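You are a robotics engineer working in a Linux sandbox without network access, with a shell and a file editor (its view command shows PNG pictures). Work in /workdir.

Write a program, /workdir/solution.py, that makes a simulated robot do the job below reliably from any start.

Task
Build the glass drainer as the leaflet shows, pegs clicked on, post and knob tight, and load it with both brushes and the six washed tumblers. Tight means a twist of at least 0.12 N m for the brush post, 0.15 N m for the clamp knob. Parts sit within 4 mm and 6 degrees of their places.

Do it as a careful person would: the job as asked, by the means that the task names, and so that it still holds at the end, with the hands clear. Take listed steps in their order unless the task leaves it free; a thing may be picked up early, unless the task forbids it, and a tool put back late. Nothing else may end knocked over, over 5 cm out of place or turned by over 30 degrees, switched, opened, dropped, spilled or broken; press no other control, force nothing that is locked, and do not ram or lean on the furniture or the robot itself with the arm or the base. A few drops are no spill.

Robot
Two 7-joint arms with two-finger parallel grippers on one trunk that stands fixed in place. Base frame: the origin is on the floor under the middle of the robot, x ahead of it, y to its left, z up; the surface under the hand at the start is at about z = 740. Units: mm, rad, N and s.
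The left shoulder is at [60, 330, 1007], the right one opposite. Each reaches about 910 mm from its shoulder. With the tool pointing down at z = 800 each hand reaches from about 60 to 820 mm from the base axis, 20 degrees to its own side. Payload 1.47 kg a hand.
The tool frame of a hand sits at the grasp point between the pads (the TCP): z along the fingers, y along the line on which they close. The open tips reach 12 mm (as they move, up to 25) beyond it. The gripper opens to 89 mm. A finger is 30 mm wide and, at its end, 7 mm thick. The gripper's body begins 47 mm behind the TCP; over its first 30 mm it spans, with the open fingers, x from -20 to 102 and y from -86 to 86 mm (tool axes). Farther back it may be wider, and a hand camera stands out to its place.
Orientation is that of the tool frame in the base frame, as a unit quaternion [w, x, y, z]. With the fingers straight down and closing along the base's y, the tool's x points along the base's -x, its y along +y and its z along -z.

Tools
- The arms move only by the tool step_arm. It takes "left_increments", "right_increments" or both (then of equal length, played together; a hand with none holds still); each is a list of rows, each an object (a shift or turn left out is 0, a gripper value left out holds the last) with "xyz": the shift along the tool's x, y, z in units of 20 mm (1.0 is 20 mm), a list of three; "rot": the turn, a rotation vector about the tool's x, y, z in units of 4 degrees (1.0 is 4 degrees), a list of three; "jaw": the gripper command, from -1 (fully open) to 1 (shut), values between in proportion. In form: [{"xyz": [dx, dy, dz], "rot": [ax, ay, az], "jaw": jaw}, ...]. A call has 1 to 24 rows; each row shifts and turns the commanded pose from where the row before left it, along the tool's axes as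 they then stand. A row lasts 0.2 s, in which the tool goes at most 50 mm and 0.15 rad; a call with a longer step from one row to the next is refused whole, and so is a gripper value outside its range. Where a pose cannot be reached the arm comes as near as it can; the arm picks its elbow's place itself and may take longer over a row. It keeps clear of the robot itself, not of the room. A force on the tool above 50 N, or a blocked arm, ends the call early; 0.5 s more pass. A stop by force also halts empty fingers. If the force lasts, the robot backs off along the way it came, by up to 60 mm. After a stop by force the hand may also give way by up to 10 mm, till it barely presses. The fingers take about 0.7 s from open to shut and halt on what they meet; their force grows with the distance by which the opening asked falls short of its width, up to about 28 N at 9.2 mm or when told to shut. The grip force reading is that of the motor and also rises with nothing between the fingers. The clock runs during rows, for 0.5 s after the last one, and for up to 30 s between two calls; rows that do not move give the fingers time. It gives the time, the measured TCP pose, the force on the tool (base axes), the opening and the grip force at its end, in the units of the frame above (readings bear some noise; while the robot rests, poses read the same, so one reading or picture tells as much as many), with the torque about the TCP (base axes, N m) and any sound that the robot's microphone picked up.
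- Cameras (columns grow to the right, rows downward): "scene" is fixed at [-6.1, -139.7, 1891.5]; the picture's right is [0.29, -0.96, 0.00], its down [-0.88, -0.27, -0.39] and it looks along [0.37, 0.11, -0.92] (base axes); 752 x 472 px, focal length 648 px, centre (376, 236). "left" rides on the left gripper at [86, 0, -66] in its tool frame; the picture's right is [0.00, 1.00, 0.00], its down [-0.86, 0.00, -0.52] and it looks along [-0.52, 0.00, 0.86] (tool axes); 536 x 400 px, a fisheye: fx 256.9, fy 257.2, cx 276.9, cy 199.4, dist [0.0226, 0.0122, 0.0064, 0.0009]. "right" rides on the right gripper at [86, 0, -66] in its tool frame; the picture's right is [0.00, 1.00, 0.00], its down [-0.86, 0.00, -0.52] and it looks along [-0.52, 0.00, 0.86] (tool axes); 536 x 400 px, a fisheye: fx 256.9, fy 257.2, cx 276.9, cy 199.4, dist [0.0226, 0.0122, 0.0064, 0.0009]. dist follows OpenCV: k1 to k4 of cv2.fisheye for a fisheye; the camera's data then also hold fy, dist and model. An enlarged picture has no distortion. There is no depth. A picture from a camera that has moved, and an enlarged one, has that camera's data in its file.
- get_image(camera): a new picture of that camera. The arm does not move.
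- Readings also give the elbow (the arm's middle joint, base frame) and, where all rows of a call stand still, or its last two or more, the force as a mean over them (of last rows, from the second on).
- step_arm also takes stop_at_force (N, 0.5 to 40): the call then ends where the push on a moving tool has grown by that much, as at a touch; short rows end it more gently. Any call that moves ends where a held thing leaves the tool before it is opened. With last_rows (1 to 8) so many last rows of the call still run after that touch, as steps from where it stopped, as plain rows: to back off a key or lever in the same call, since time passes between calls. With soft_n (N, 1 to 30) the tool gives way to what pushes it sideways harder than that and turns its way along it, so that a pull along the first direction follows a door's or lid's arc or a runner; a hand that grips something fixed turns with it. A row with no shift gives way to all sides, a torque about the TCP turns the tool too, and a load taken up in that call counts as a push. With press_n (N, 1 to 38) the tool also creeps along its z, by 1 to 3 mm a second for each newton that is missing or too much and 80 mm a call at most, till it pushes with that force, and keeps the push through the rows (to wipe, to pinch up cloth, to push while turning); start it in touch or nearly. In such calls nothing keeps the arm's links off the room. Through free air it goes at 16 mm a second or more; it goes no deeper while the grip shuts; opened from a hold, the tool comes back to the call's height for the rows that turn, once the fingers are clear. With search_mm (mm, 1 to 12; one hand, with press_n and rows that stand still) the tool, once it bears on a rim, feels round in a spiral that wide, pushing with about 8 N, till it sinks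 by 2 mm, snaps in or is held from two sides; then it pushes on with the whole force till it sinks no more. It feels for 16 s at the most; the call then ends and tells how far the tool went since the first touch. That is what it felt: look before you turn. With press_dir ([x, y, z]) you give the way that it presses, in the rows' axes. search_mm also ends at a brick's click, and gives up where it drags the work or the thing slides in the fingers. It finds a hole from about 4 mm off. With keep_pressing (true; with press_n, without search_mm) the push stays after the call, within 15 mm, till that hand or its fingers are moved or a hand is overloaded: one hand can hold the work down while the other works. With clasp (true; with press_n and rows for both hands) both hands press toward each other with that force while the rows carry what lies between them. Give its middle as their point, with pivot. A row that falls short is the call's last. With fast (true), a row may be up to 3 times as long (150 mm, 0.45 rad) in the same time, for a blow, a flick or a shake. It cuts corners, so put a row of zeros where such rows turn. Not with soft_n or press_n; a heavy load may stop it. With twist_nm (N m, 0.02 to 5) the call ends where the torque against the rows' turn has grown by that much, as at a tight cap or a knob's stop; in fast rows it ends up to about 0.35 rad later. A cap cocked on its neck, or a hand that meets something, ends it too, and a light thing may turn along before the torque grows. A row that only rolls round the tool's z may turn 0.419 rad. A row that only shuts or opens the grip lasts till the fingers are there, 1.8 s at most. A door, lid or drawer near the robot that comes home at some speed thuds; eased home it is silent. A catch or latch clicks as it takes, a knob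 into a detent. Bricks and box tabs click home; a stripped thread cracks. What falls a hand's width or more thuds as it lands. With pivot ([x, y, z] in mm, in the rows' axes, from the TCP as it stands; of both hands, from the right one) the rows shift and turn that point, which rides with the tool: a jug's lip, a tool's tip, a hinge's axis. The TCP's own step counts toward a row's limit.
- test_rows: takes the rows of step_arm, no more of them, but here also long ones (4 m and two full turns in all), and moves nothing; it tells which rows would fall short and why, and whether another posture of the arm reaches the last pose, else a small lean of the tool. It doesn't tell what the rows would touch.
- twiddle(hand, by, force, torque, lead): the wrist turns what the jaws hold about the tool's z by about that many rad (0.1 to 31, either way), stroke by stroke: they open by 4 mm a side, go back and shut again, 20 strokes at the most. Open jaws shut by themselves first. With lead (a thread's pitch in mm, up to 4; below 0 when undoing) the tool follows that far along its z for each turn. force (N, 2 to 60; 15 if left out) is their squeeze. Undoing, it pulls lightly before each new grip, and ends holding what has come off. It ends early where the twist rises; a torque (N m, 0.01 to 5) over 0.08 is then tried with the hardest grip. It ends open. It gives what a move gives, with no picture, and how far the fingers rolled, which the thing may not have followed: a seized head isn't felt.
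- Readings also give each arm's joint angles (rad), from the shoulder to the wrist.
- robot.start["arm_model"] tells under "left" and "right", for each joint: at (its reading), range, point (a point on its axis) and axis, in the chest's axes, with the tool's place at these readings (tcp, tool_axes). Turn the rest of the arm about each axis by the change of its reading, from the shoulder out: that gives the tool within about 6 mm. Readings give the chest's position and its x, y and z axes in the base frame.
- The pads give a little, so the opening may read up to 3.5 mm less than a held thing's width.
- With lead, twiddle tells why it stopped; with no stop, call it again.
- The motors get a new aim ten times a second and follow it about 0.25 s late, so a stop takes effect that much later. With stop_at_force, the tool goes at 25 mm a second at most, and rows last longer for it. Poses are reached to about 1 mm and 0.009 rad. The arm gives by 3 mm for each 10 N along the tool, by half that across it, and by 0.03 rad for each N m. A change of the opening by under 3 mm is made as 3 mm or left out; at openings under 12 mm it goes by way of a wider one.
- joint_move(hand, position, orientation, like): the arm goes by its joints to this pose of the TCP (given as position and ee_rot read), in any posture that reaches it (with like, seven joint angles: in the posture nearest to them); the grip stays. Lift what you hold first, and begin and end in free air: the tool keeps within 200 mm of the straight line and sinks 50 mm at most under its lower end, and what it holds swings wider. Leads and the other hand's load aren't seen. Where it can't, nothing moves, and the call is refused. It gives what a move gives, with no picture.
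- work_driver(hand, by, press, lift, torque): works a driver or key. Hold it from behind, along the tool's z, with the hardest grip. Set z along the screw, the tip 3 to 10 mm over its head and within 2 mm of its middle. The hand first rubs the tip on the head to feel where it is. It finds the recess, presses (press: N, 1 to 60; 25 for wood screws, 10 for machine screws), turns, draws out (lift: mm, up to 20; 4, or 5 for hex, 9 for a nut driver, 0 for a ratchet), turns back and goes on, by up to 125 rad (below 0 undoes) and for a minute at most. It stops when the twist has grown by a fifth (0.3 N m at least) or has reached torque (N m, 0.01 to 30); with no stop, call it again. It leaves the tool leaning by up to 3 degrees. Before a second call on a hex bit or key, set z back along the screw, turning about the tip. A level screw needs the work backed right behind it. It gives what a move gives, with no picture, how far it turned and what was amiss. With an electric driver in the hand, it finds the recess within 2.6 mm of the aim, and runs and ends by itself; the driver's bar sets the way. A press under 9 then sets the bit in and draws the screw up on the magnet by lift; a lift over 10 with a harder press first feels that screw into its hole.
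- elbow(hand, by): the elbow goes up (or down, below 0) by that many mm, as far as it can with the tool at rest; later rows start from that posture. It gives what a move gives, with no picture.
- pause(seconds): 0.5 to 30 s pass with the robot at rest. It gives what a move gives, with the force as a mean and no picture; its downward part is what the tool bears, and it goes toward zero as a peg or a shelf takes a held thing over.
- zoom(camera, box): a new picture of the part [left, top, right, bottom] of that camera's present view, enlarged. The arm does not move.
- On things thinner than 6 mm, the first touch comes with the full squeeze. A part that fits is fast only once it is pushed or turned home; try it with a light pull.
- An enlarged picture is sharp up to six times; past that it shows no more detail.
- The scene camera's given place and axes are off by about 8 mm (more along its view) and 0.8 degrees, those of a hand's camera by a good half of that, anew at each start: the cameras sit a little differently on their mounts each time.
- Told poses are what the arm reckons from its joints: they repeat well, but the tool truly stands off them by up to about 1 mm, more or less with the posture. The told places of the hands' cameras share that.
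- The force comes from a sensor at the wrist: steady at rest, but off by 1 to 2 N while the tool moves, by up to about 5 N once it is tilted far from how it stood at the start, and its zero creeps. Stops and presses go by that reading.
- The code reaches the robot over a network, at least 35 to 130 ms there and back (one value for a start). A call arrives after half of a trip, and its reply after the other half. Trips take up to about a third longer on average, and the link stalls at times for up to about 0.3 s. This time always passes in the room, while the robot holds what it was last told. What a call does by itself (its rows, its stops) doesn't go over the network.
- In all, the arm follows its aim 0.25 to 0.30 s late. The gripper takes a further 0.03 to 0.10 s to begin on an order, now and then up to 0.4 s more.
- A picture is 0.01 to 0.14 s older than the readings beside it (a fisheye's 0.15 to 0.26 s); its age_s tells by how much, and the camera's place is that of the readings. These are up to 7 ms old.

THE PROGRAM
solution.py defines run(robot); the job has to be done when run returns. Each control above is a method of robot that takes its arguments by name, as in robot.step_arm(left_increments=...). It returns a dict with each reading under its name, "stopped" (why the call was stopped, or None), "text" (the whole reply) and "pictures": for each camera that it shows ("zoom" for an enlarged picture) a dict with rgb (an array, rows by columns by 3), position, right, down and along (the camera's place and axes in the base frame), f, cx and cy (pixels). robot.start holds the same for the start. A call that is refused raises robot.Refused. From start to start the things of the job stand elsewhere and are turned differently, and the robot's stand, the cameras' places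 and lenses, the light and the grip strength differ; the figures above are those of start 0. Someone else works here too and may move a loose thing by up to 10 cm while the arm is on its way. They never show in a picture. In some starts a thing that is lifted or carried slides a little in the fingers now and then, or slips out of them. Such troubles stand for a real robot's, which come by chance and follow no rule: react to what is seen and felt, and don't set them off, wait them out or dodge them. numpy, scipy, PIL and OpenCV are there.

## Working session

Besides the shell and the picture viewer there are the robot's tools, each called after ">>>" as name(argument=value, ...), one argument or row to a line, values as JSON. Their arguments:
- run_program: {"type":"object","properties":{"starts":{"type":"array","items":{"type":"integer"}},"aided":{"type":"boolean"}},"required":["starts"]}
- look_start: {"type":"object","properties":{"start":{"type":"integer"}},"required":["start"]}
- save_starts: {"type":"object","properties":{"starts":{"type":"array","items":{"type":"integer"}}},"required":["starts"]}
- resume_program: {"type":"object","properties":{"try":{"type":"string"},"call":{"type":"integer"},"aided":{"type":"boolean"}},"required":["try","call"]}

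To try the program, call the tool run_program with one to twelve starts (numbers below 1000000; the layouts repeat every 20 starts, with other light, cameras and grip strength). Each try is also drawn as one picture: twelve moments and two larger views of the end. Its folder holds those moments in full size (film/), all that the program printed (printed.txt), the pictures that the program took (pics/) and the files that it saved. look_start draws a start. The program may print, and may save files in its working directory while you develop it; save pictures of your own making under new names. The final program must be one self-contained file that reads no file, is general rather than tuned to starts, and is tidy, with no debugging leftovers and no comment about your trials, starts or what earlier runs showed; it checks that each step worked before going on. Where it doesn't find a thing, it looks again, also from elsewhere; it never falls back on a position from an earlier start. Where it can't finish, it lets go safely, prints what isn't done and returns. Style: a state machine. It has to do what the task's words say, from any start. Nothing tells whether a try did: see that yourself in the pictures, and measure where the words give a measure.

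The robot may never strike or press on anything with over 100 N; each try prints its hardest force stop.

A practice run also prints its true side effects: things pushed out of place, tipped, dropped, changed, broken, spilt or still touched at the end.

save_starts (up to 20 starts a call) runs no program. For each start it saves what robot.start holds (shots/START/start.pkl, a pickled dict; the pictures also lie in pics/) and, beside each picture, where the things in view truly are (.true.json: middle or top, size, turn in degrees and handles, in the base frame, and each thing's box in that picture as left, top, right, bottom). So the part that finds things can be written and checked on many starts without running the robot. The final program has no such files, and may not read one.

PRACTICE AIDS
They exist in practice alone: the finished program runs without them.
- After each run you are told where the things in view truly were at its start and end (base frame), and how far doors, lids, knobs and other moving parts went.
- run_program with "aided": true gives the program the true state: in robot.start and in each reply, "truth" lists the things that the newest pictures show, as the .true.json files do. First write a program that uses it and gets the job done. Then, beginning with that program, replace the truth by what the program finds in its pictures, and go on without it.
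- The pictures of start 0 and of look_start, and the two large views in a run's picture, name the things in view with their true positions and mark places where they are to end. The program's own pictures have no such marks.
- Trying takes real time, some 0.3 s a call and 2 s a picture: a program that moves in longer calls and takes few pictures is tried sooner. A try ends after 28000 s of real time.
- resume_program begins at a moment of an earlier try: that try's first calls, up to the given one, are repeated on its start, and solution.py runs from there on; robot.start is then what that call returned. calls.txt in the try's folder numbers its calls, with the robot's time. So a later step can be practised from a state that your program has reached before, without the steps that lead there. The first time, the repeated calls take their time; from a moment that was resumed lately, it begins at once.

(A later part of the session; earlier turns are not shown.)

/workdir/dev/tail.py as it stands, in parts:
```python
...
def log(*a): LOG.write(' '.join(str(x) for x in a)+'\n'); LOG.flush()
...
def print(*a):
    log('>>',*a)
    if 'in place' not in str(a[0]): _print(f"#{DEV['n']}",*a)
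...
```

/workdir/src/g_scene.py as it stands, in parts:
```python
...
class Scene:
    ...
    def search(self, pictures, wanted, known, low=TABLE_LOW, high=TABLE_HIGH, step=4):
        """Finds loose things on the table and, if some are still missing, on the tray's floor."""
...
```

```bash
cd /workdir/runs/019_start41; head -150 log.txt | cut -c1-210
```

```text
== survey #0 t0 real0 
  #1 t6 24 L  [ 347.8  436.6 1049. ] w 88.7 F [-0.3  0.   0.1]   
  #2 t8 6 L  [ 330.5  500.2 1058.9] w 88.7 F [ 0.1 -0.2  0.1]   
  #3 t14 24 R  [ 336.8 -468.4 1063.6] w 88.7 F [-0.1 -0.3  0.1]   
  #4 t15 6 R  [ 330.2 -500.5 1060.6] w 88.7 F [ 0.3 -0.1  0.1]   
  #5 t17 joint_move R  [ 330.1 -500.5 1059.7] w 88.7 F [ 0.4 -0.3 -0.2]   
  #6 t19 7 L  [ 350.2  289.1 1078.7] w 88.7 F [0.1 0.2 0.2]   
  #10 t23 6 L  [ 480.4  219.6 1080.1] w 88.7 F [ 0.6 -0.2 -0.6]   
  #14 t27 8 L  [ 700.5  380.3 1069.9] w 88.7 F [ 1.  -0.3 -0.7]   
  #18 t31 10 L  [ 430.4  500.4 1059.2] w 88.7 F [ 1.7 -0.2 -0.3]   
  #22 t35 9 L  [ 329.6  500.2 1060.2] w 88.7 F [0.3 0.1 0. ]   
  #23 t40 15 L  [ 515.6    8.8 1042.4] w 88.7 F [0.  0.2 0.2]   
  #26 t47 23 L  [ 509.2  -76.2 1048.5] w 88.7 F [-0.6  0.4  0.6]   
  #29 t52 17 L  [ 330.8  500.5 1059.6] w 88.7 F [ 0.2 -0.2  0. ]   
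  #30 t56 joint_move L  [ 329.6  499.9 1059.5] w 88.7 F [0.  0.  0.3]   
  #31 t61 12 R  [ 518.  -128.7 1041. ] w 88.7 F [ 0.2  0.  -0.1]   
  #34 t68 23 R  [ 508.2  -43.2 1049.7] w 88.7 F [0.  0.  0.1]   
  #37 t74 17 R  [ 328.4 -499.9 1060. ] w 88.7 F [0.2 0.1 0.2]   
  #38 t78 joint_move R  [ 330.2 -500.2 1060.5] w 88.7 F [0.4 0.1 0.1]   
   found pos(408,-406,746):1.00/0.61 kno(336,-211,740):0.84/0.99 peg_(311,-139,761):0.76/0.93 bru(321,-414,740):0.72/0.97 peg_(640,-392,761):0.73/0.95 peg_(564,-332,761):0.70/0.96 bru(611,-549,740):0.71/0.95 pe
== choose #38 t78 real132 
   plan right pitch 85 [ 540.3 -461.2  761.1] -> [ 514.3 -529.2  748. ] table
== approach #38 t78 real152 peg
  #39 t113 23 R  [ 502.6 -470.3  834.1] w 35.6 F [ 0.4 -0.3 -0.4]   
    fit 0 peg pic12 e6 sup 1.00 tool-d [ 0.2 -0.4 -0.1] mid [ 0.2 -0.7 -0.1] rot [-0.2  0.  -0.5] at [ 540.2 -461.7  761.1]
== pick #41 t114 real182 peg
  #42 t116 1 R  [ 503.2 -471.3  821.4] w 35.6 F [ 0.2 -0.2  0. ]   
  #43 t119 11 R {'stop_at_force': 4.0} [ 503.2 -470.8  771.2] w 35.6 F [ 0.8 -0.4  0. ]   
  #44 t120 1 R  [ 504.1 -471.7  771. ] w 14.0 F [ 0.2 -0.3 -0.2]   
== carry #44 t120 real187 peg
  #45 t126 24 R  [ 510.  -510.   820.8] w 14.0 F [ 0.2 -0.2 -0.2]   
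  #46 t130 16 R  [ 513.7 -534.   811.5] w 14.0 F [-0.2 -0.4  0.2]   
    fit 1 peg pic13 e3 sup 1.00 tool-d [-2.5 -0.3  0.8] mid [-2.4 -0.4  1.6] rot [ 0.  -1.5 -0.2] at [ 514.7 -529.5  770.6]
== set_down #48 t131 real207 peg
  #49 t132 1 R  [ 512.3 -534.6  797.1] w 14.0 F [-0.2 -0.3  0.2]   
  #50 t134 4 R {'stop_at_force': 3} [ 512.9 -534.5  787.4] w 14.0 F [-0.2 -0.4 -0.2]   
  #51 t135 1 R  [ 513.  -534.5  786.5] w 35.6 F [-0.1 -0.4  0.1]   
  #52 t136 5 R  [ 512.7 -534.8  846.8] w 35.6 F [ 0.  -0.3 -0.6]   
== choose #52 t136 real215 peg
  #53 t143 19 R  [ 329.4 -499.8 1059.9] w 35.6 F [ 0.4 -0.6 -0.2]   
  #54 t145 joint_move R  [ 329.6 -500.1 1059.7] w 35.6 F [ 0.3 -0.4 -0.1]   
   plan right pitch 0 [ 514.  -529.2  740.1] -> [559.5  59.9 750.9] slot
== approach #54 t145 real224 peg
  #55 t148 10 R  [ 513.6 -528.8  847.1] w 35.6 F [ 0.2 -0.3 -0.4]   
    fit 2 peg pic14 e6 sup 1.00 tool-d [0.2 6.1 0. ] mid [0.2 6.1 0. ] rot [-0.   0.  -0.5] at [ 510.2 -534.1  740.1]
== pick #57 t149 real231 peg
  #58 t150 1 R  [ 510.8 -534.2  834.4] w 35.6 F [ 0.2 -0.6 -0.2]   
  #59 t153 11 R {'stop_at_force': 4.0} [ 511.2 -534.4  781.3] w 35.6 F [ 0.3 -1.   0.4]   
  #60 t154 1 R  [ 510.8 -534.3  781.6] w 14.0 F [ 0.  -0.5  0. ]   
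== carry #60 t154 real237 peg
  #61 t160 24 R  [559.7  59.7 846. ] w 14.0 F [-0.2 -0.8 -0.2]   
  #62 t162 3 R  [559.6  59.5 829. ] w 14.0 F [ 0.1 -0.3 -0.3]   
    fit 3 peg pic15 e3 sup 1.00 tool-d [-0.3 -0.4  0.5] mid [-0.5 -0.3  0.5] rot [0.2 0.3 0. ] at [558.8  59.9 787.2]
== insert #64 t163 real255 peg
    fit 4 tray pic16 e3 sup 1.00 tool-d [-0.3  0.2 -0. ] mid [-0.3  0.2 -0. ] rot [-0.   0.   0.1] at [510.2 -61.8 740.1]
  #66 t165 4 R  [561.2  59.6 810.1] w 14.0 F [ 0.3 -0.3  0.1]   
  #67 t167 7 R {'stop_at_force': 4.0} [560.7  60.6 801.6] w 14.0 F [ 0.2 -0.1  1.3]  stopped in row 6 (right hand): the force on the tool changed by as much as was asked; the commanded pose now lies on the row'
== click #67 t167 real264 peg
  #68 t169 8 R {'press_n': 30} [561.9  60.9 790. ] w 14.0 F [-10.   -8.8  27.8]   heard: snap
== release #68 t169 real269 peg
  #69 t171 1 R  [562.4  61.6 788.8] w 27.5 F [ 0.2 -0.3 -0.1]   
  #70 t173 5 R  [560.6  59.5 840.4] w 27.5 F [ 0.3 -0.2 -0.1]   
== check #70 t173 real276 peg
  #71 t175 6 R  [553.2  59.1 945.3] w 88.7 F [ 0.  -0.3  0.4]   
    fit 5 tray pic17 e3 sup 1.00 tool-d [ 0.6 -0.4  0.3] mid [ 0.6 -0.4  0.3] rot [ 0.  -0.  -0.1] at [510.8 -61.4 739.9]
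    fit 6 peg pic17 e4 sup 0.98 tool-d [-0.2 -1.3 -0. ] mid [-0.2 -1.3 -0. ] rot [ 0. -0. -0.] at [559.8  61.4 750.7]
>> peg is in place
== choose #73 t176 real281 peg
   plan right pitch 78 [ 564.2 -332.   761.1] -> [ 549.3 -310.8  748. ] table
== approach #73 t176 real298 peg
  #74 t197 17 R  [ 552.3 -373.3  836.8] w 36.0 F [-0.2 -0.5  0.1]   
    fit 7 peg pic18 e6 sup 0.98 tool-d [ 0.4 -0.2 -0.2] mid [ 0.4 -0.  -0.2] rot [0.2 0.  0.3] at [ 564.3 -332.5  761.1]
== pick #76 t198 real325 peg
  #77 t200 1 R  [ 553.4 -373.6  821.8] w 36.0 F [-0.4 -0.3  0.4]   
  #78 t202 11 R {'stop_at_force': 4.0} [ 552.7 -372.9  770.7] w 36.0 F [-0.2 -0.6  0.2]   
  #79 t204 1 R  [ 553.  -372.9  770.9] w 14.0 F [ 0.2 -0.5  0.1]   
== carry #79 t204 real331 peg
  #80 t209 21 R  [ 548.5 -306.3  815.4] w 14.0 F [ 1.1  0.  -0.4]   
    fit 8 peg pic19 e3 sup 1.00 tool-d [0.8 0.2 0. ] mid [ 0.7  0.2 -0.3] rot [-0.   0.6  0. ] at [ 549.2 -310.7  773.2]
== set_down #82 t210 real346 peg
  #83 t211 1 R  [ 548.8 -307.   798.3] w 14.0 F [ 0.8  0.1 -0.7]   
  #84 t213 4 R {'stop_at_force': 3} [ 548.5 -306.9  790.5] w 14.0 F [ 0.8 -0.5  0.1]  stopped in row 4 (right hand): the force on the tool changed by as much as was asked; the commanded pose now lies on the row
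  #85 t214 1 R  [ 548.5 -306.9  790.5] w 35.6 F [ 0.8 -0.3 -0.4]   
  #86 t216 5 R  [ 548.1 -307.1  848.6] w 35.6 F [ 1.3 -0.1 -0.2]   
== choose #86 t216 real355 peg
   plan right pitch 0 [ 549.5 -311.2  740.1] -> [555.9 -21.2 750.7] slot
== approach #86 t216 real358 peg
  #87 t223 15 R  [ 549.5 -311.8  846.7] w 35.6 F [ 0.3 -0.3  0.2]   
    fit 9 peg pic20 e6 sup 1.00 tool-d [ 0.3 -8.1  0. ] mid [ 0.3 -8.1  0. ] rot [0.  0.  1.1] at [ 550.6 -303.1  740.1]
== pick #89 t224 real371 peg
  #90 t225 1 R  [ 550.9 -302.1  835.2] w 35.6 F [ 0.4 -0.2  0.4]   
  #91 t228 11 R {'stop_at_force': 4.0} [ 550.6 -302.8  782.2] w 35.6 F [ 0.2 -0.4  0. ]   
  #92 t230 1 R  [ 550.7 -302.8  782.4] w 13.7 F [ 0.1 -0.3  0.2]   
== carry #92 t230 real379 peg
  #93 t234 20 R  [555.2 -20.8 828.2] w 13.7 F [ 0.  -0.7 -0.2]   
    fit 10 peg pic21 e3 sup 1.00 tool-d [-0.5 -0.3  0.4] mid [-0.6 -0.3  0.4] rot [-0.   0.2  0. ] at [555.1 -21.7 785.6]
== insert #95 t236 real396 peg
    fit 11 tray pic22 e3 sup 1.00 tool-d [-1.6 -0.2  0.6] mid [-1.6 -0.2  0.6] rot [-0. -0.  0.] at [510.6 -63.  739.5]
  #97 t238 4 R  [555.4 -21.5 810.3] w 13.7 F [ 0.4 -0.2  0.4]   
  #98 t239 7 R {'stop_at_force': 4.0} [555.1 -21.4 809.3] w 13.7 F [-0.1 -0.5  0.5]  stopped in row 3 (right hand): the force on the tool changed by as much as was asked; the commanded pose now lies on the row'
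  #99 t257 8 R {'press_n': 8, 'search_mm': 4} [553.8 -18.  805.6] w 14.0 F [ 7.  -3.   6.3]   the right tool went since the first touch: [-1.6, 3.4, -3.7]
== click #99 t257 real456 peg
  #100 t259 8 R {'press_n': 30} [554.8 -14.6 800. ] w 13.7 F [-0.1 -6.  29. ]   
  #101 t276 8 R {'press_n': 30, 'search_mm': 4} [549.8 -19.6 799.4] w 13.7 F [-1.1 -3.4 24.2]   the right tool went since the first touch: [-4.9, -5.0, -0.7]
!! setback the peg did not click
>> setback in click: the peg did not click
== recover #101 t276 real517 peg
  #102 t277 4 R {'stop_at_force': 6} [549.7 -19.4 799.6] w 13.7 F [ 0.4 -0.2  0.3]  stopped in row 2 (right hand): the force on the tool changed by as much as was asked; the commanded pose now lies on the row's
== carry #102 t277 real524 peg
  #103 t286 24 R  [ 550.1 -315.3  805.8] w 13.7 F [ 0.3 -0.3  0. ]   
  #104 t287 1 R  [ 550.3 -315.3  806.3] w 13.7 F [ 0.3 -0.1  0.1]   
    fit 12 peg pic23 e3 sup 0.89 tool-d [-12.   -0.2   0.4] mid [-10.2  -0.1   0.5] rot [ 0.1 -3.7  0. ] at [ 537.8 -314.8  763.1]
== carry #106 t289 real555 peg
  #107 t295 9 R  [ 562.5 -315.9  809.9] w 13.7 F [ 0.6  0.1 -0.3]   
    fit 13 peg pic24 e3 sup 0.90 tool-d [-0.4 -0.3  3.1] mid [-4.1 -0.2  3.2] rot [0.1 7.5 0.1] at [ 549.4 -315.3  763.8]
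== carry #109 t296 real573 peg
  #110 t302 6 R  [ 562.5 -315.2  813. ] w 13.7 F [ 0.1 -0.3 -0.4]   
    fit 14 peg pic25 e3 sup 0.91 tool-d [ 0.1 -0.1  0.5] mid [-0.9  0.   0.6] rot [ 0.2  2.  -0. ] at [ 549.9 -314.5  766.5]
== set_down #112 t303 real588 peg
  #113 t304 1 R  [ 564.9 -315.8  796. ] w 13.7 F [ 0.3  0.1 -0.4]   
  #114 t306 4 R {'stop_at_force': 3} [ 564.8 -315.8  785.5] w 13.7 F [ 0.5 -0.2 -0.2]   
  #115 t307 1 R  [ 564.8 -315.7  785.6] w 35.3 F [ 0.3 -0.4  0. ]   
  #116 t308 5 R  [ 564.7 -315.   847.5] w 35.6 F [-0.1 -0.1 -0.2]   
== choose #116 t308 real597 peg
   plan right pitch 0 [ 550.5 -315.4  740.1] -> [555.7 -22.8 750.3] slot
== approach #116 t308 real599 peg
  #117 t312 5 R  [ 550.6 -315.1  846.5] w 35.3 F [ 0.2 -0.2  0.3]   
    fit 15 peg pic26 e6 sup 1.00 tool-d [ 4.   0.9 -0. ] mid [ 4.   0.9 -0. ] rot [-0.   0.  -0.1] at [ 554.6 -316.   740.1]
== pick #119 t314 real609 peg
  #120 t315 1 R  [ 555.  -316.5  834.5] w 35.6 F [-0.2 -0.2  0. ]   
  #121 t318 11 R {'stop_at_force': 4.0} [ 554.9 -316.6  782.1] w 35.3 F [-0.2  0.  -0.1]   
  #122 t319 1 R  [ 554.8 -316.6  782.2] w 14.0 F [-0.1  0.   0. ]   
== carry #122 t319 real617 peg
  #123 t324 19 R  [556.9 -23.  828.3] w 14.0 F [ 0.1 -0.3  0. ]   
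    fit 16 peg pic27 e3 sup 1.00 tool-d [-0.4  0.7  0.4] mid [-0.4  0.6  0.4] rot [-0.2  0.  -0. ] at [557.  -23.5 785.8]
== insert #125 t325 real634 peg
    fit 17 tray pic28 e3 sup 1.00 tool-d [-7.3 -4.6  0.5] mid [-7.3 -4.6  0.5] rot [-0. -0.  0.] at [505.6 -70.1 739.6]
  #127 t327 4 R  [551.2 -30.1 810. ] w 14.0 F [ 0.2  0.  -0.1]   
  #128 t329 7 R {'stop_at_force': 4.0} [551.  -28.5 802.9] w 13.7 F [1.  1.3 0.1]  stopped in row 5 (right hand): the force on the tool changed by as much as was asked; the commanded pose now lies on the row's 
== click #128 t329 real643 peg
  #129 t331 8 R {'press_n': 30} [551.  -27.  789.9] w 13.7 F [-9.4 -3.6 24.3]   heard: snap
== release #129 t331 real650 peg
  #130 t332 1 R  [550.8 -27.1 789.8] w 28.4 F [ 0.   0.1 -0.2]   
  #131 t334 5 R  [550.8 -29.1 844. ] w 28.4 F [-0.1 -0.1  0. ]   
== check #131 t334 real657 peg
  #132 t336 6 R  [550.4 -37.3 948.2] w 88.7 F [-0.3 -0.3  0.3]   
    fit 18 tray pic29 e3 sup 1.00 tool-d [1.1 0.  0.6] mid [1.1 0.  0.6] rot [ 0.  -0.  -0.1] at [505.7 -68.9 739.7]
    fit 19 peg pic29 e4 sup 0.96 tool-d [0.7 0.  0.1] mid [0.7 0.  0.1] rot [ 0.  0. -0.] at [550.8 -27.9 750.5]
>> peg is in place
== choose #134 t338 real663 peg
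```

View /workdir/runs/019_start41/film.png

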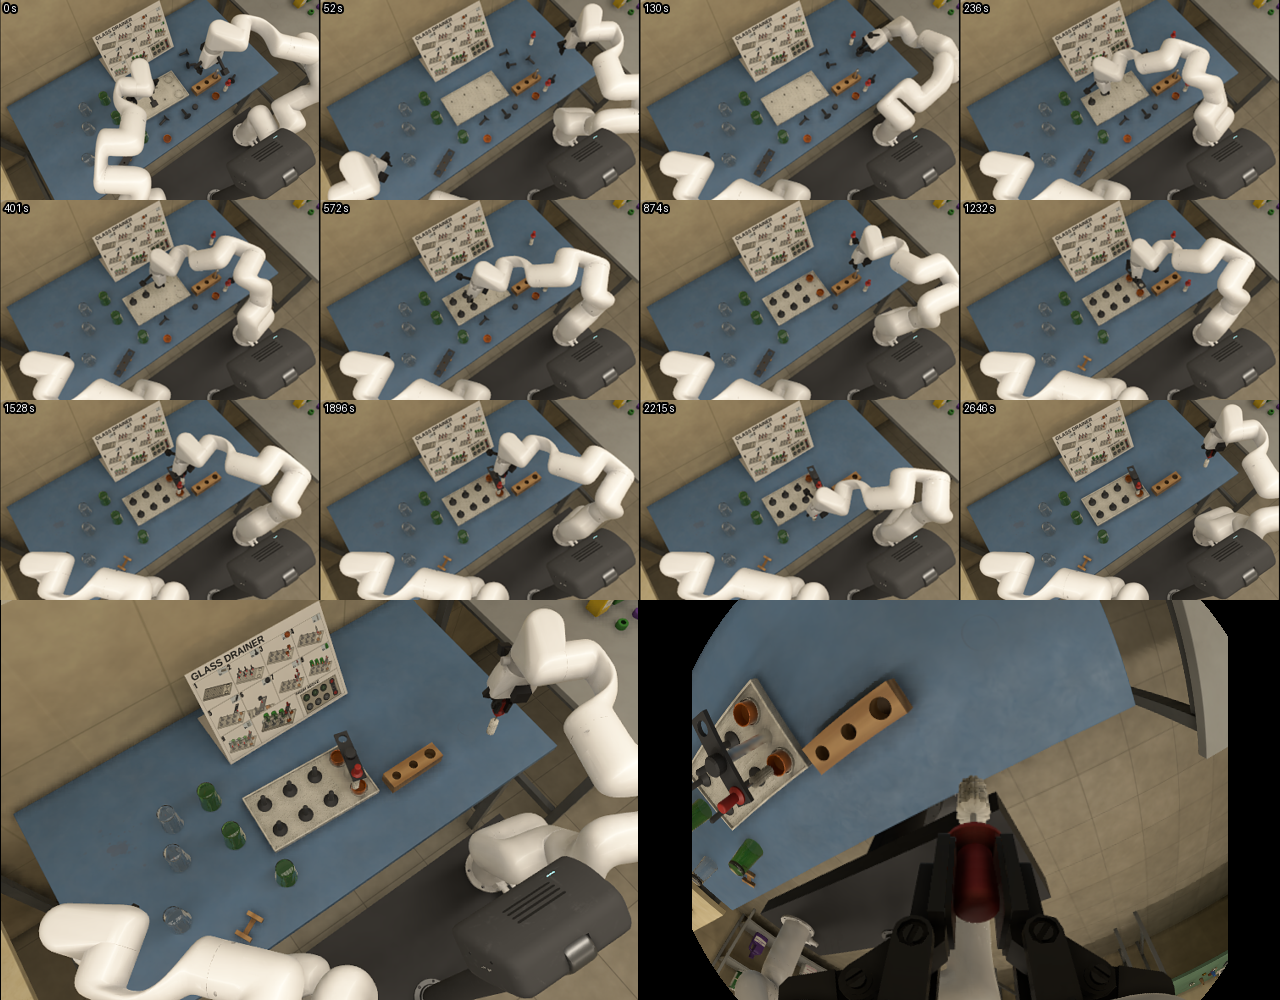

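```bash
cd /workdir; cat > dev/lg.py <<'E'
import sys,re,glob
d=sorted(glob.glob('/workdir/runs/'+sys.argv[1]+'*'))[-1]; a,b=int(sys.argv[2]),int(sys.argv[3]); pat=sys.argv[4] if len(sys.argv)>4 else '.'; n=0
for l in open(d+'/log.txt'):
    m=re.search(r'#(\d+)',l); n=int(m[1]) if m else n
    l=re.sub(r'stopped in row (\d+) \(\w+ hand\): the force on the tool changed.*',r'STOP\1',l); l=re.sub(r"\{'stop_at_force': ([\d.]+)\}",'guard',l); l=re.sub(r' +',' ',l).replace('[ ','[').replace(' ]',']').rstrip()
    if a<=n<=b and re.search(pat,l): print(l[:int(sys.argv[5]) if len(sys.argv)>5 else 230])
E
python dev/lg.py 019 135 345 'fit.*(tray|cup)|STOP|press|!!|plan|reach' | awk 'NR<200' | cut -c1-135
```

```text
 #146 t379 4 R guard [548.5 -359.7 786.9] w 14.0 F [-0.4 0.1 0.9] STOP4
 plan right pitch 0 [549.3 -354.4 740.1] -> [546.8 -109.9 750.5] slot
 fit 24 tray pic34 e3 sup 1.00 tool-d [-0.2 -0. 0.4] mid [-0.2 -0. 0.4] rot [-0. 0. -0.] at [505.7 -69.1 739.7]
 #160 t406 7 R guard [546.9 -109.3 802.8] w 13.7 F [-0.5 -1. 0.6] STOP4
 #161 t408 8 R {'press_n': 30} [547.2 -109.2 793.2] w 13.7 F [-14.2 -8.3 30.6] heard: snap
 fit 25 tray pic35 e3 sup 1.00 tool-d [0.6 0.2 0.4] mid [0.6 0.2 0.4] rot [-0. -0. 0.] at [505.9 -68.5 739.9]
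 plan right pitch 78 [640.4 -391.8 761.1] -> [617.9 -346.3 748.] table
 #178 t449 4 R guard [615.2 -341.8 791.1] w 14.0 F [0.9 -0.6 0.2] STOP4
 plan right pitch 0 [617.9 -346.2 740.1] -> [469.1 57.3 750.7] slot
 fit 31 tray pic40 e3 sup 1.00 tool-d [0.6 -0.2 0.] mid [0.6 -0.2 0.] rot [-0. -0. -0.] at [506.5 -68.3 740.1]
 #195 t482 7 R guard [469.4 58.7 802.8] w 14.0 F [0. 0.5 0.2] STOP5
 #196 t484 8 R {'press_n': 30} [470.3 58.5 789.5] w 14.0 F [-7.4 -7.2 26.6] heard: snap
 fit 32 tray pic41 e3 sup 1.00 tool-d [-0.4 -0.3 0.1] mid [-0.4 -0.3 0.1] rot [0. 0. -0.] at [506.2 -67.9 740.]
 plan right pitch 78 [340.8 -474.6 761.1] -> [409.3 -529.2 748.] table
 plan right pitch 0 [409. -528.9 740.1] -> [465.3 -23.5 750.8] slot
 fit 38 tray pic46 e3 sup 1.00 tool-d [-0.8 0.4 0.3] mid [-0.8 0.4 0.3] rot [-0. -0. 0.] at [505.7 -68.7 739.9]
 #228 t563 7 R guard [465.4 -23.4 809.2] w 13.7 F [0.3 -0.3 -0.2] STOP5
 #229 t566 8 R {'press_n': 30} [465.5 -22.7 799.2] w 13.7 F [-11.4 -8.4 30.5] heard: snap
 fit 39 tray pic47 e3 sup 1.00 tool-d [0.4 -0.3 0.5] mid [0.4 -0.3 0.5] rot [0. -0. -0.] at [506. -68.2 739.7]
 plan left pitch -105 [372.4 -44.8 761.1] -> [309.4 -130. 760.8] table
 #246 t618 4 L guard [303.9 -100.6 771.4] w 14.0 F [-0.1 0.5 0.] STOP4
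 plan left pitch 85 [309. -130.3 761.1] -> [336.7 -107.8 748.] table
 #257 t649 23 L [325.3 -106.7 823.] w 13.7 F [2.3 0.3 -1.9] left hand out of reach, approached as far as the arm can: row 11 (row 11: t
!! setback the left arm did not get there: out of reach
>> setback in carry: the left arm did not get there: out of reach
 #258 t650 4 L guard [325.3 -106.7 823.] w 13.7 F [2.6 0.5 -1.8] left hand out of reach, approached as far as the arm can: row 2 (row 2
 #267 t675 4 L guard [311.6 -98.7 789.6] w 14.0 F [-1.2 2.9 0.1] STOP4
 plan left pitch 0 [307.9 -101.6 740.1] -> [461.1 -105.1 750.5] slot
 fit 50 tray pic55 e3 sup 0.97 tool-d [-0.7 -0.5 0.3] mid [-0.7 -0.5 0.3] rot [0. -0. -0.1] at [505.7 -67.4 739.8]
 #281 t702 7 L guard [461.7 -105.4 801.9] w 14.0 F [-0.2 1. 1.2] STOP5
 #282 t704 8 L {'press_n': 30} [462.7 -106.2 789.8] w 13.7 F [-8.3 10.8 27.7] heard: snap
 fit 51 tray pic56 e3 sup 1.00 tool-d [0.5 -0.1 0.2] mid [0.5 -0.1 0.2] rot [-0. 0. 0.1] at [506.2 -67.5 740.1]
 plan right pitch 0 [278.4 21.7 740.1] -> [554.4 -194.7 750.9] slot
 fit 53 cup pic57 e6 sup 0.91 tool-d [-0.3 -2.9 0.] mid [-0.3 -2.9 0.] rot [-0. -0. -1.5] at [275.5 21.2 740.1]
 fit 54 cup pic58 e3 sup 0.95 tool-d [-0.4 0.3 0.3] mid [-0.9 0.3 0.3] rot [-0.1 3. 0.] at [555.5 -194.3 779.5]
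 fit 55 cup pic59 e3 sup 0.95 tool-d [0. 0.1 -0.1] mid [0.1 0.1 -0.1] rot [-0.1 -0.1 -0.] at [554.1 -195.1 780.1]
 fit 56 tray pic60 e3 sup 1.00 tool-d [-0.8 -0.3 0.] mid [-0.8 -0.3 0.] rot [-0. -0. -0.] at [505.5 -67.8 740.1]
 #304 t746 5 R guard [555. -193.8 787.] w 41.6 F [0.3 -0.9 0.2] STOP5
 fit 57 tray pic61 e3 sup 1.00 tool-d [-0.2 0.1 0.2] mid [-0.2 0.1 0.2] rot [0. -0. -0.] at [505.5 -68. 739.9]
 fit 58 cup pic61 e4 sup 0.87 tool-d [2.2 -1.3 0.4] mid [2.2 -1.3 0.4] rot [-0.2 0. 1.1] at [554.5 -192.6 750.7]
 plan left pitch 15 [321.6 -342.5 740.1] -> [445.3 -190. 750.7] slot
 fit 59 cup pic62 e6 sup 0.66 tool-d [-0.7 2.2 -0.2] mid [-0.7 2.2 -0.2] rot [-0.7 0. 2.8] at [319.5 -343.3 740.1]
 fit 60 cup pic63 e3 sup 0.84 tool-d [-0.8 0.2 1.4] mid [-1.4 0.2 1.3] rot [-0.2 3.4 -0.] at [445.9 -190.4 778.5]
 fit 61 cup pic64 e3 sup 0.85 tool-d [-0.1 -0. 0.1] mid [-0. -0. 0.1] rot [0. -0.5 0.] at [444.9 -189. 779.9]
 fit 62 tray pic65 e3 sup 0.00 tool-d [0. 0. 0.] mid [0. 0. 0.] rot [0. 0. 0.] at [505.5 -68. 740.1]
 fit 63 tray pic65 e15 sup 0.00 tool-d [0. 0. 0.] mid [0. 0. 0.] rot [0. 0. 0.] at [505.5 -68. 740.1]
!! setback the tray is not where it was
 fit 64 cup pic66 e3 sup 0.90 tool-d [-0.5 -0. -0.1] mid [-0.5 -0. -0.1] rot [0. -0. 0.] at [304.8 -104.7 764.4]
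 #330 t803 4 L guard [305.3 -105.6 779.2] w 40.0 F [-0.5 1.1 0.8] STOP4
 plan left pitch 0 [305.4 -105.5 740.1] -> [445.3 -190. 750.7] slot
 fit 65 cup pic67 e6 sup 0.69 tool-d [2.2 -0. -0.] mid [2.2 -0. -0.] rot [-0. -0. -1.2] at [306.7 -107.3 740.1]
 fit 66 cup pic68 e3 sup 0.95 tool-d [-2.4 0.2 1.4] mid [-2.9 0.2 1.4] rot [-0.1 2.6 -0.] at [443.5 -188.9 778.1]
 fit 67 cup pic69 e3 sup 0.92 tool-d [0.2 0.1 -0.4] mid [0.2 0.1 -0.4] rot [-0. 0.2 -0.] at [445.2 -190. 780.3]
```

```bash
cd /workdir; python dev/lg.py 019 362 500 'fit|STOP|press|!!|plan|reach|twid|found|== (insert|check|choose|survey)' 200
```

```text
 plan right pitch 0 [408.2 -406.1 745.7] -> [499.6 -193.5 751.2] slot
 fit 75 post pic74 e6 sup 0.70 tool-d [-0.4 -0.2 -0.] mid [-0.4 -0.2 -0.] rot [0. -0. -0.] at [407.8 -405.8 745.7]
 fit 76 post pic75 e3 sup 0.90 tool-d [0.6 0.3 -1.4] mid [0.3 0.5 -1.4] rot [0.2 0.3 0.] at [500.8 -194.2 792.3]
== insert #372 t887 real1715 post
 fit 77 tray pic76 e3 sup 0.99 tool-d [0. -0.8 0.1] mid [0. -0.8 0.1] rot [-0. 0. -0.2] at [505.7 -68.2 740.]
 #375 t891 8 R guard [499.9 -192.9 857.1] w 19.3 F [-0.6 -1.5 0.] STOP6
 #376 t952 twiddle R {'by': 20, 'torque': 0.2, 'lead': 1.25, 'force': 20} [500.4 -193.4 854.6] w 29.5 F [-0.2 -1. 0.] Mz 0.01 fingers rolled: 18.326 | strokes: 7
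 #377 t996 twiddle R {'by': 20, 'torque': 0.2, 'lead': 1.25, 'force': 20} [499.5 -192.9 853.8] w 30.1 F [-0.7 -0.8 0.] Mz 0.02 the twist at the wrist rose to the torque asked for fingers rolled: 6.72 
 #378 t1008 twiddle R {'by': 1, 'torque': 0.2, 'lead': 1.25, 'force': 20} [498.8 -192.8 853.7] w 30.4 F [-0.2 -0.9 0.3] Mz 0.01 the twist at the wrist rose to the torque asked for fingers rolled: 0.01
== check #380 t1010 real1874 post
 fit 78 tray pic77 e3 sup 1.00 tool-d [0.2 -0.5 -0.1] mid [0.2 -0.5 -0.1] rot [-0. 0. 0.1] at [505.9 -67.7 740.3]
 fit 79 post pic77 e4 sup 0.94 tool-d [0.2 0.4 0.] mid [0.2 0.4 0.] rot [-0.1 0. 0.8] at [500. -192.7 751.1]
== choose #383 t1014 real1878 post
 plan right pitch 0 [298.5 273.9 753.1] -> [499.9 -192.3 856.6] slot
 fit 80 plate pic78 e6 sup 0.95 tool-d [-0.7 0.1 -0.] mid [-0.7 0.1 -0.] rot [-0. 0. 0.1] at [298.9 273.3 753.1]
 fit 81 plate pic79 e3 sup 0.71 tool-d [-0.9 0.4 -0.] mid [-0.9 0.4 -0.] rot [-0.1 0.3 -0.3] at [500. -192. 902.7]
== insert #392 t1033 real1900 plate
 fit 82 tray pic80 e3 sup 1.00 tool-d [-0.2 0.2 -0.2] mid [-0.2 0.2 -0.2] rot [-0. -0. 0.] at [505.7 -67.9 740.3]
 #395 t1037 10 R guard [501.3 -192.4 879.] w 38.0 F [-0.4 -0.6 0.5] STOP10
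== check #397 t1040 real1909 plate
 fit 83 tray pic81 e3 sup 1.00 tool-d [0. -0.1 -0.5] mid [0. -0.1 -0.5] rot [0. -0. -0.] at [505.7 -67.8 740.7]
 fit 84 plate pic81 e4 sup 0.84 tool-d [0.7 -0.2 0.1] mid [0.7 -0.2 0.1] rot [-0. 0. 0.2] at [500.4 -192.2 857.]
== choose #400 t1044 real1913 plate
 plan left pitch 0 [335.8 -210.7 740.1] -> [499.6 -192.4 863.5] slot
 fit 85 knob pic82 e6 sup 0.98 tool-d [-0.2 0.2 0.] mid [-0.2 0.2 0.] rot [0. 0. 0.4] at [335.5 -210.7 740.1]
 fit 86 knob pic83 e3 sup 1.00 tool-d [-2.1 -0.2 2.1] mid [-1.6 -0.2 2.1] rot [0.1 -3.1 0.] at [497.7 -192.6 899.8]
 fit 87 knob pic84 e3 sup 0.96 tool-d [-0.2 -0.1 -0.1] mid [-0.1 -0.1 -0.1] rot [0.1 -1.1 0.] at [340.2 -70.8 764.9]
 #416 t1078 4 L guard [340.7 -70.5 770.] w 31.7 F [0.4 1.5 0.3] STOP4
== choose #418 t1080 real1967 knob
 plan right pitch 0 [340.3 -70. 740.1] -> [499.6 -192.4 863.5] slot
 fit 88 knob pic85 e6 sup 1.00 tool-d [-0.1 0.6 0.] mid [-0.1 0.6 0.] rot [-0. -0. 0.4] at [340.7 -70.5 740.1]
 fit 89 knob pic86 e3 sup 1.00 tool-d [-0.8 0.5 0.3] mid [-0.5 0.4 0.3] rot [-0.2 -1.5 -0.] at [498.6 -193.2 901.3]
== insert #428 t1102 real1996 knob
 fit 90 tray pic87 e3 sup 1.00 tool-d [-0.2 -0.1 -0.1] mid [-0.2 -0.1 -0.1] rot [0. 0. -0.] at [505.5 -67.7 740.2]
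 #431 t1106 8 R guard [499.6 -192.8 901.4] w 31.7 F [-0.6 -1.5 0.5] STOP5
 #432 t1170 twiddle R {'by': 20, 'torque': 0.22, 'lead': 1.25, 'force': 20} [499.2 -193.2 897.6] w 47.5 F [-0.2 -0.9 -0.2] Mz 0.02 fingers rolled: 17.977 | strokes: 7
 #433 t1232 twiddle R {'by': 20, 'torque': 0.22, 'lead': 1.25, 'force': 20} [500.1 -192.9 893.1] w 47.2 F [-0.1 -0.7 0.1] Mz 0.00 fingers rolled: 15.708 | strokes: 6
 #434 t1268 twiddle R {'by': 20, 'torque': 0.22, 'lead': 1.25, 'force': 20} [500. -192.6 892.4] w 47.2 F [-0.2 -0.4 0.] Mz 0.01 the twist at the wrist rose to the torque asked for fingers rolled: 4.03
 #435 t1280 twiddle R {'by': 1, 'torque': 0.22, 'lead': 1.25, 'force': 20} [500.2 -192.6 892.6] w 46.8 F [-0.2 -0.5 0.2] Mz 0.01 the twist at the wrist rose to the torque asked for fingers rolled: 0.0
== check #437 t1282 real2305 knob
 fit 91 tray pic88 e3 sup 0.93 tool-d [0. 0.4 -0.2] mid [0. 0.4 -0.2] rot [0. -0. -0.1] at [505.7 -68.1 740.3]
 fit 92 knob pic88 e4 sup 0.76 tool-d [-0.7 -0.3 -0.1] mid [-0.7 -0.3 -0.1] rot [-0. 0. 0.1] at [499. -192.8 863.1]
== choose #440 t1286 real2309 knob
 plan right pitch 0 [610.7 -549. 740.1] -> [445.9 -190.1 779.1] slot
 fit 93 brush pic89 e6 sup 0.95 tool-d [-0.6 0.5 -0.] mid [-0.6 0.5 -0.] rot [0. -0. -0.] at [610. -549.2 740.1]
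 fit 94 brush pic90 e3 sup 0.95 tool-d [0.5 -0.5 -1.] mid [0.5 -0.4 -1.] rot [0.1 0.1 0.] at [448. -188.8 888.5]
== insert #449 t1304 real2334 brush
 fit 95 tray pic91 e3 sup 0.85 tool-d [-0.1 -0. 0.1] mid [-0.1 -0. 0.1] rot [0. 0. -0.] at [505.6 -68.1 740.]
 #452 t1307 24 R guard [445.9 -189.3 982.4] w 17.6 F [-0.3 -0.5 0.4] STOP3
 #453 t1319 8 R {'press_n': 8, 'search_mm': 4} [446.4 -185.6 902.5] w 17.6 F [-0.5 -0.7 0.7] the right tool went since the first touch: [-0.1, 3.4, -79.9]
== check #455 t1322 real2366 brush
 fit 96 tray pic92 e3 sup 0.94 tool-d [0.2 -0.2 0.2] mid [0.2 -0.2 0.2] rot [-0. -0. 0.] at [505.8 -67.9 740.]
 fit 97 brush pic92 e4 sup 0.51 tool-d [1.3 -4.2 0.2] mid [1.3 -4.2 0.2] rot [0. 0. -0.] at [446.4 -185.5 778.8]
 fit 98 tray pic93 e3 sup 0.98 tool-d [-0.3 -0.2 -0.2] mid [-0.3 -0.2 -0.2] rot [-0. -0. 0.1] at [505.7 -68.3 740.2]
 fit 99 brush pic93 e4 sup 0.52 tool-d [3.1 3.3 0.6] mid [3.1 3.3 0.6] rot [-0. -0. 0.] at [447.4 -186. 779.]
 fit 100 tray pic94 e3 sup 0.98 tool-d [-0.9 -0.6 -0.2] mid [-0.9 -0.6 -0.2] rot [0. 0. -0.1] at [506.2 -67.3 740.2]
 fit 101 brush pic94 e4 sup 0.74 tool-d [-4.8 -1.1 -0.8] mid [-4.8 -1.1 -0.8] rot [-0.1 -0. 0.5] at [447.4 -184.4 779.]
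!! setback the brush is not seen in its place
== survey #465 t1340 real2388 brush
 fit 102 tray pic95 e3 sup 0.99 tool-d [-0.3 0.3 -0.9] mid [-0.3 0.3 -0.9] rot [-0. 0. 0.] at [505.9 -67.6 741.1]
 found bru(321,-414,740):0.74/0.97 gre(355,123,740):0.64/0.96 gre(656,177,740):0.64/0.91 gre(523,181,740):0.65/0.82 cle(412,414,740):0.63/0.66 cle(554,337,740):0.59/0.67 cle(662,297,740):0.53/0.62 bru
== choose #484 t1363 real2430 brush
 plan right pitch -15 [320.9 -414.4 740.1] -> [446.1 -189.6 779.9] slot
 fit 103 brush pic103 e6 sup 0.97 tool-d [-1. -0.2 0.3] mid [-1. -0.2 0.3] rot [0. 0. 0.1] at [319.9 -414. 740.1]
 fit 104 brush pic104 e3 sup 0.97 tool-d [-0.3 0.1 -1.4] mid [0.5 -0. -1.6] rot [-0.2 -0.7 0.] at [445.9 -189.5 889.7]
== insert #493 t1390 real2469 brush
 fit 105 tray pic105 e3 sup 1.00 tool-d [-0.3 0.1 0.1] mid [-0.3 0.1 0.1] rot [-0. -0. -0.1] at [505.7 -67.8 740.1]
 #496 t1393 24 R guard [446.4 -192.9 989.6] w 17.6 F [-0.4 -2. 1.4] STOP3
 #497 t1410 8 R {'press_n': 8, 'search_mm': 4} [444.7 -198. 984.8] w 17.6 F [0.8 -2.3 8.1] the right tool went since the first touch: [-2.1, -4.2, -4.1]
!! setback the brush did not go in
 fit 106 brush pic106 e3 sup 0.95 tool-d [-12.4 -0.1 1.8] mid [-4.8 -0.1 0.4] rot [0. -7.3 -0.] at [498.4 -312.7 760.9]
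```

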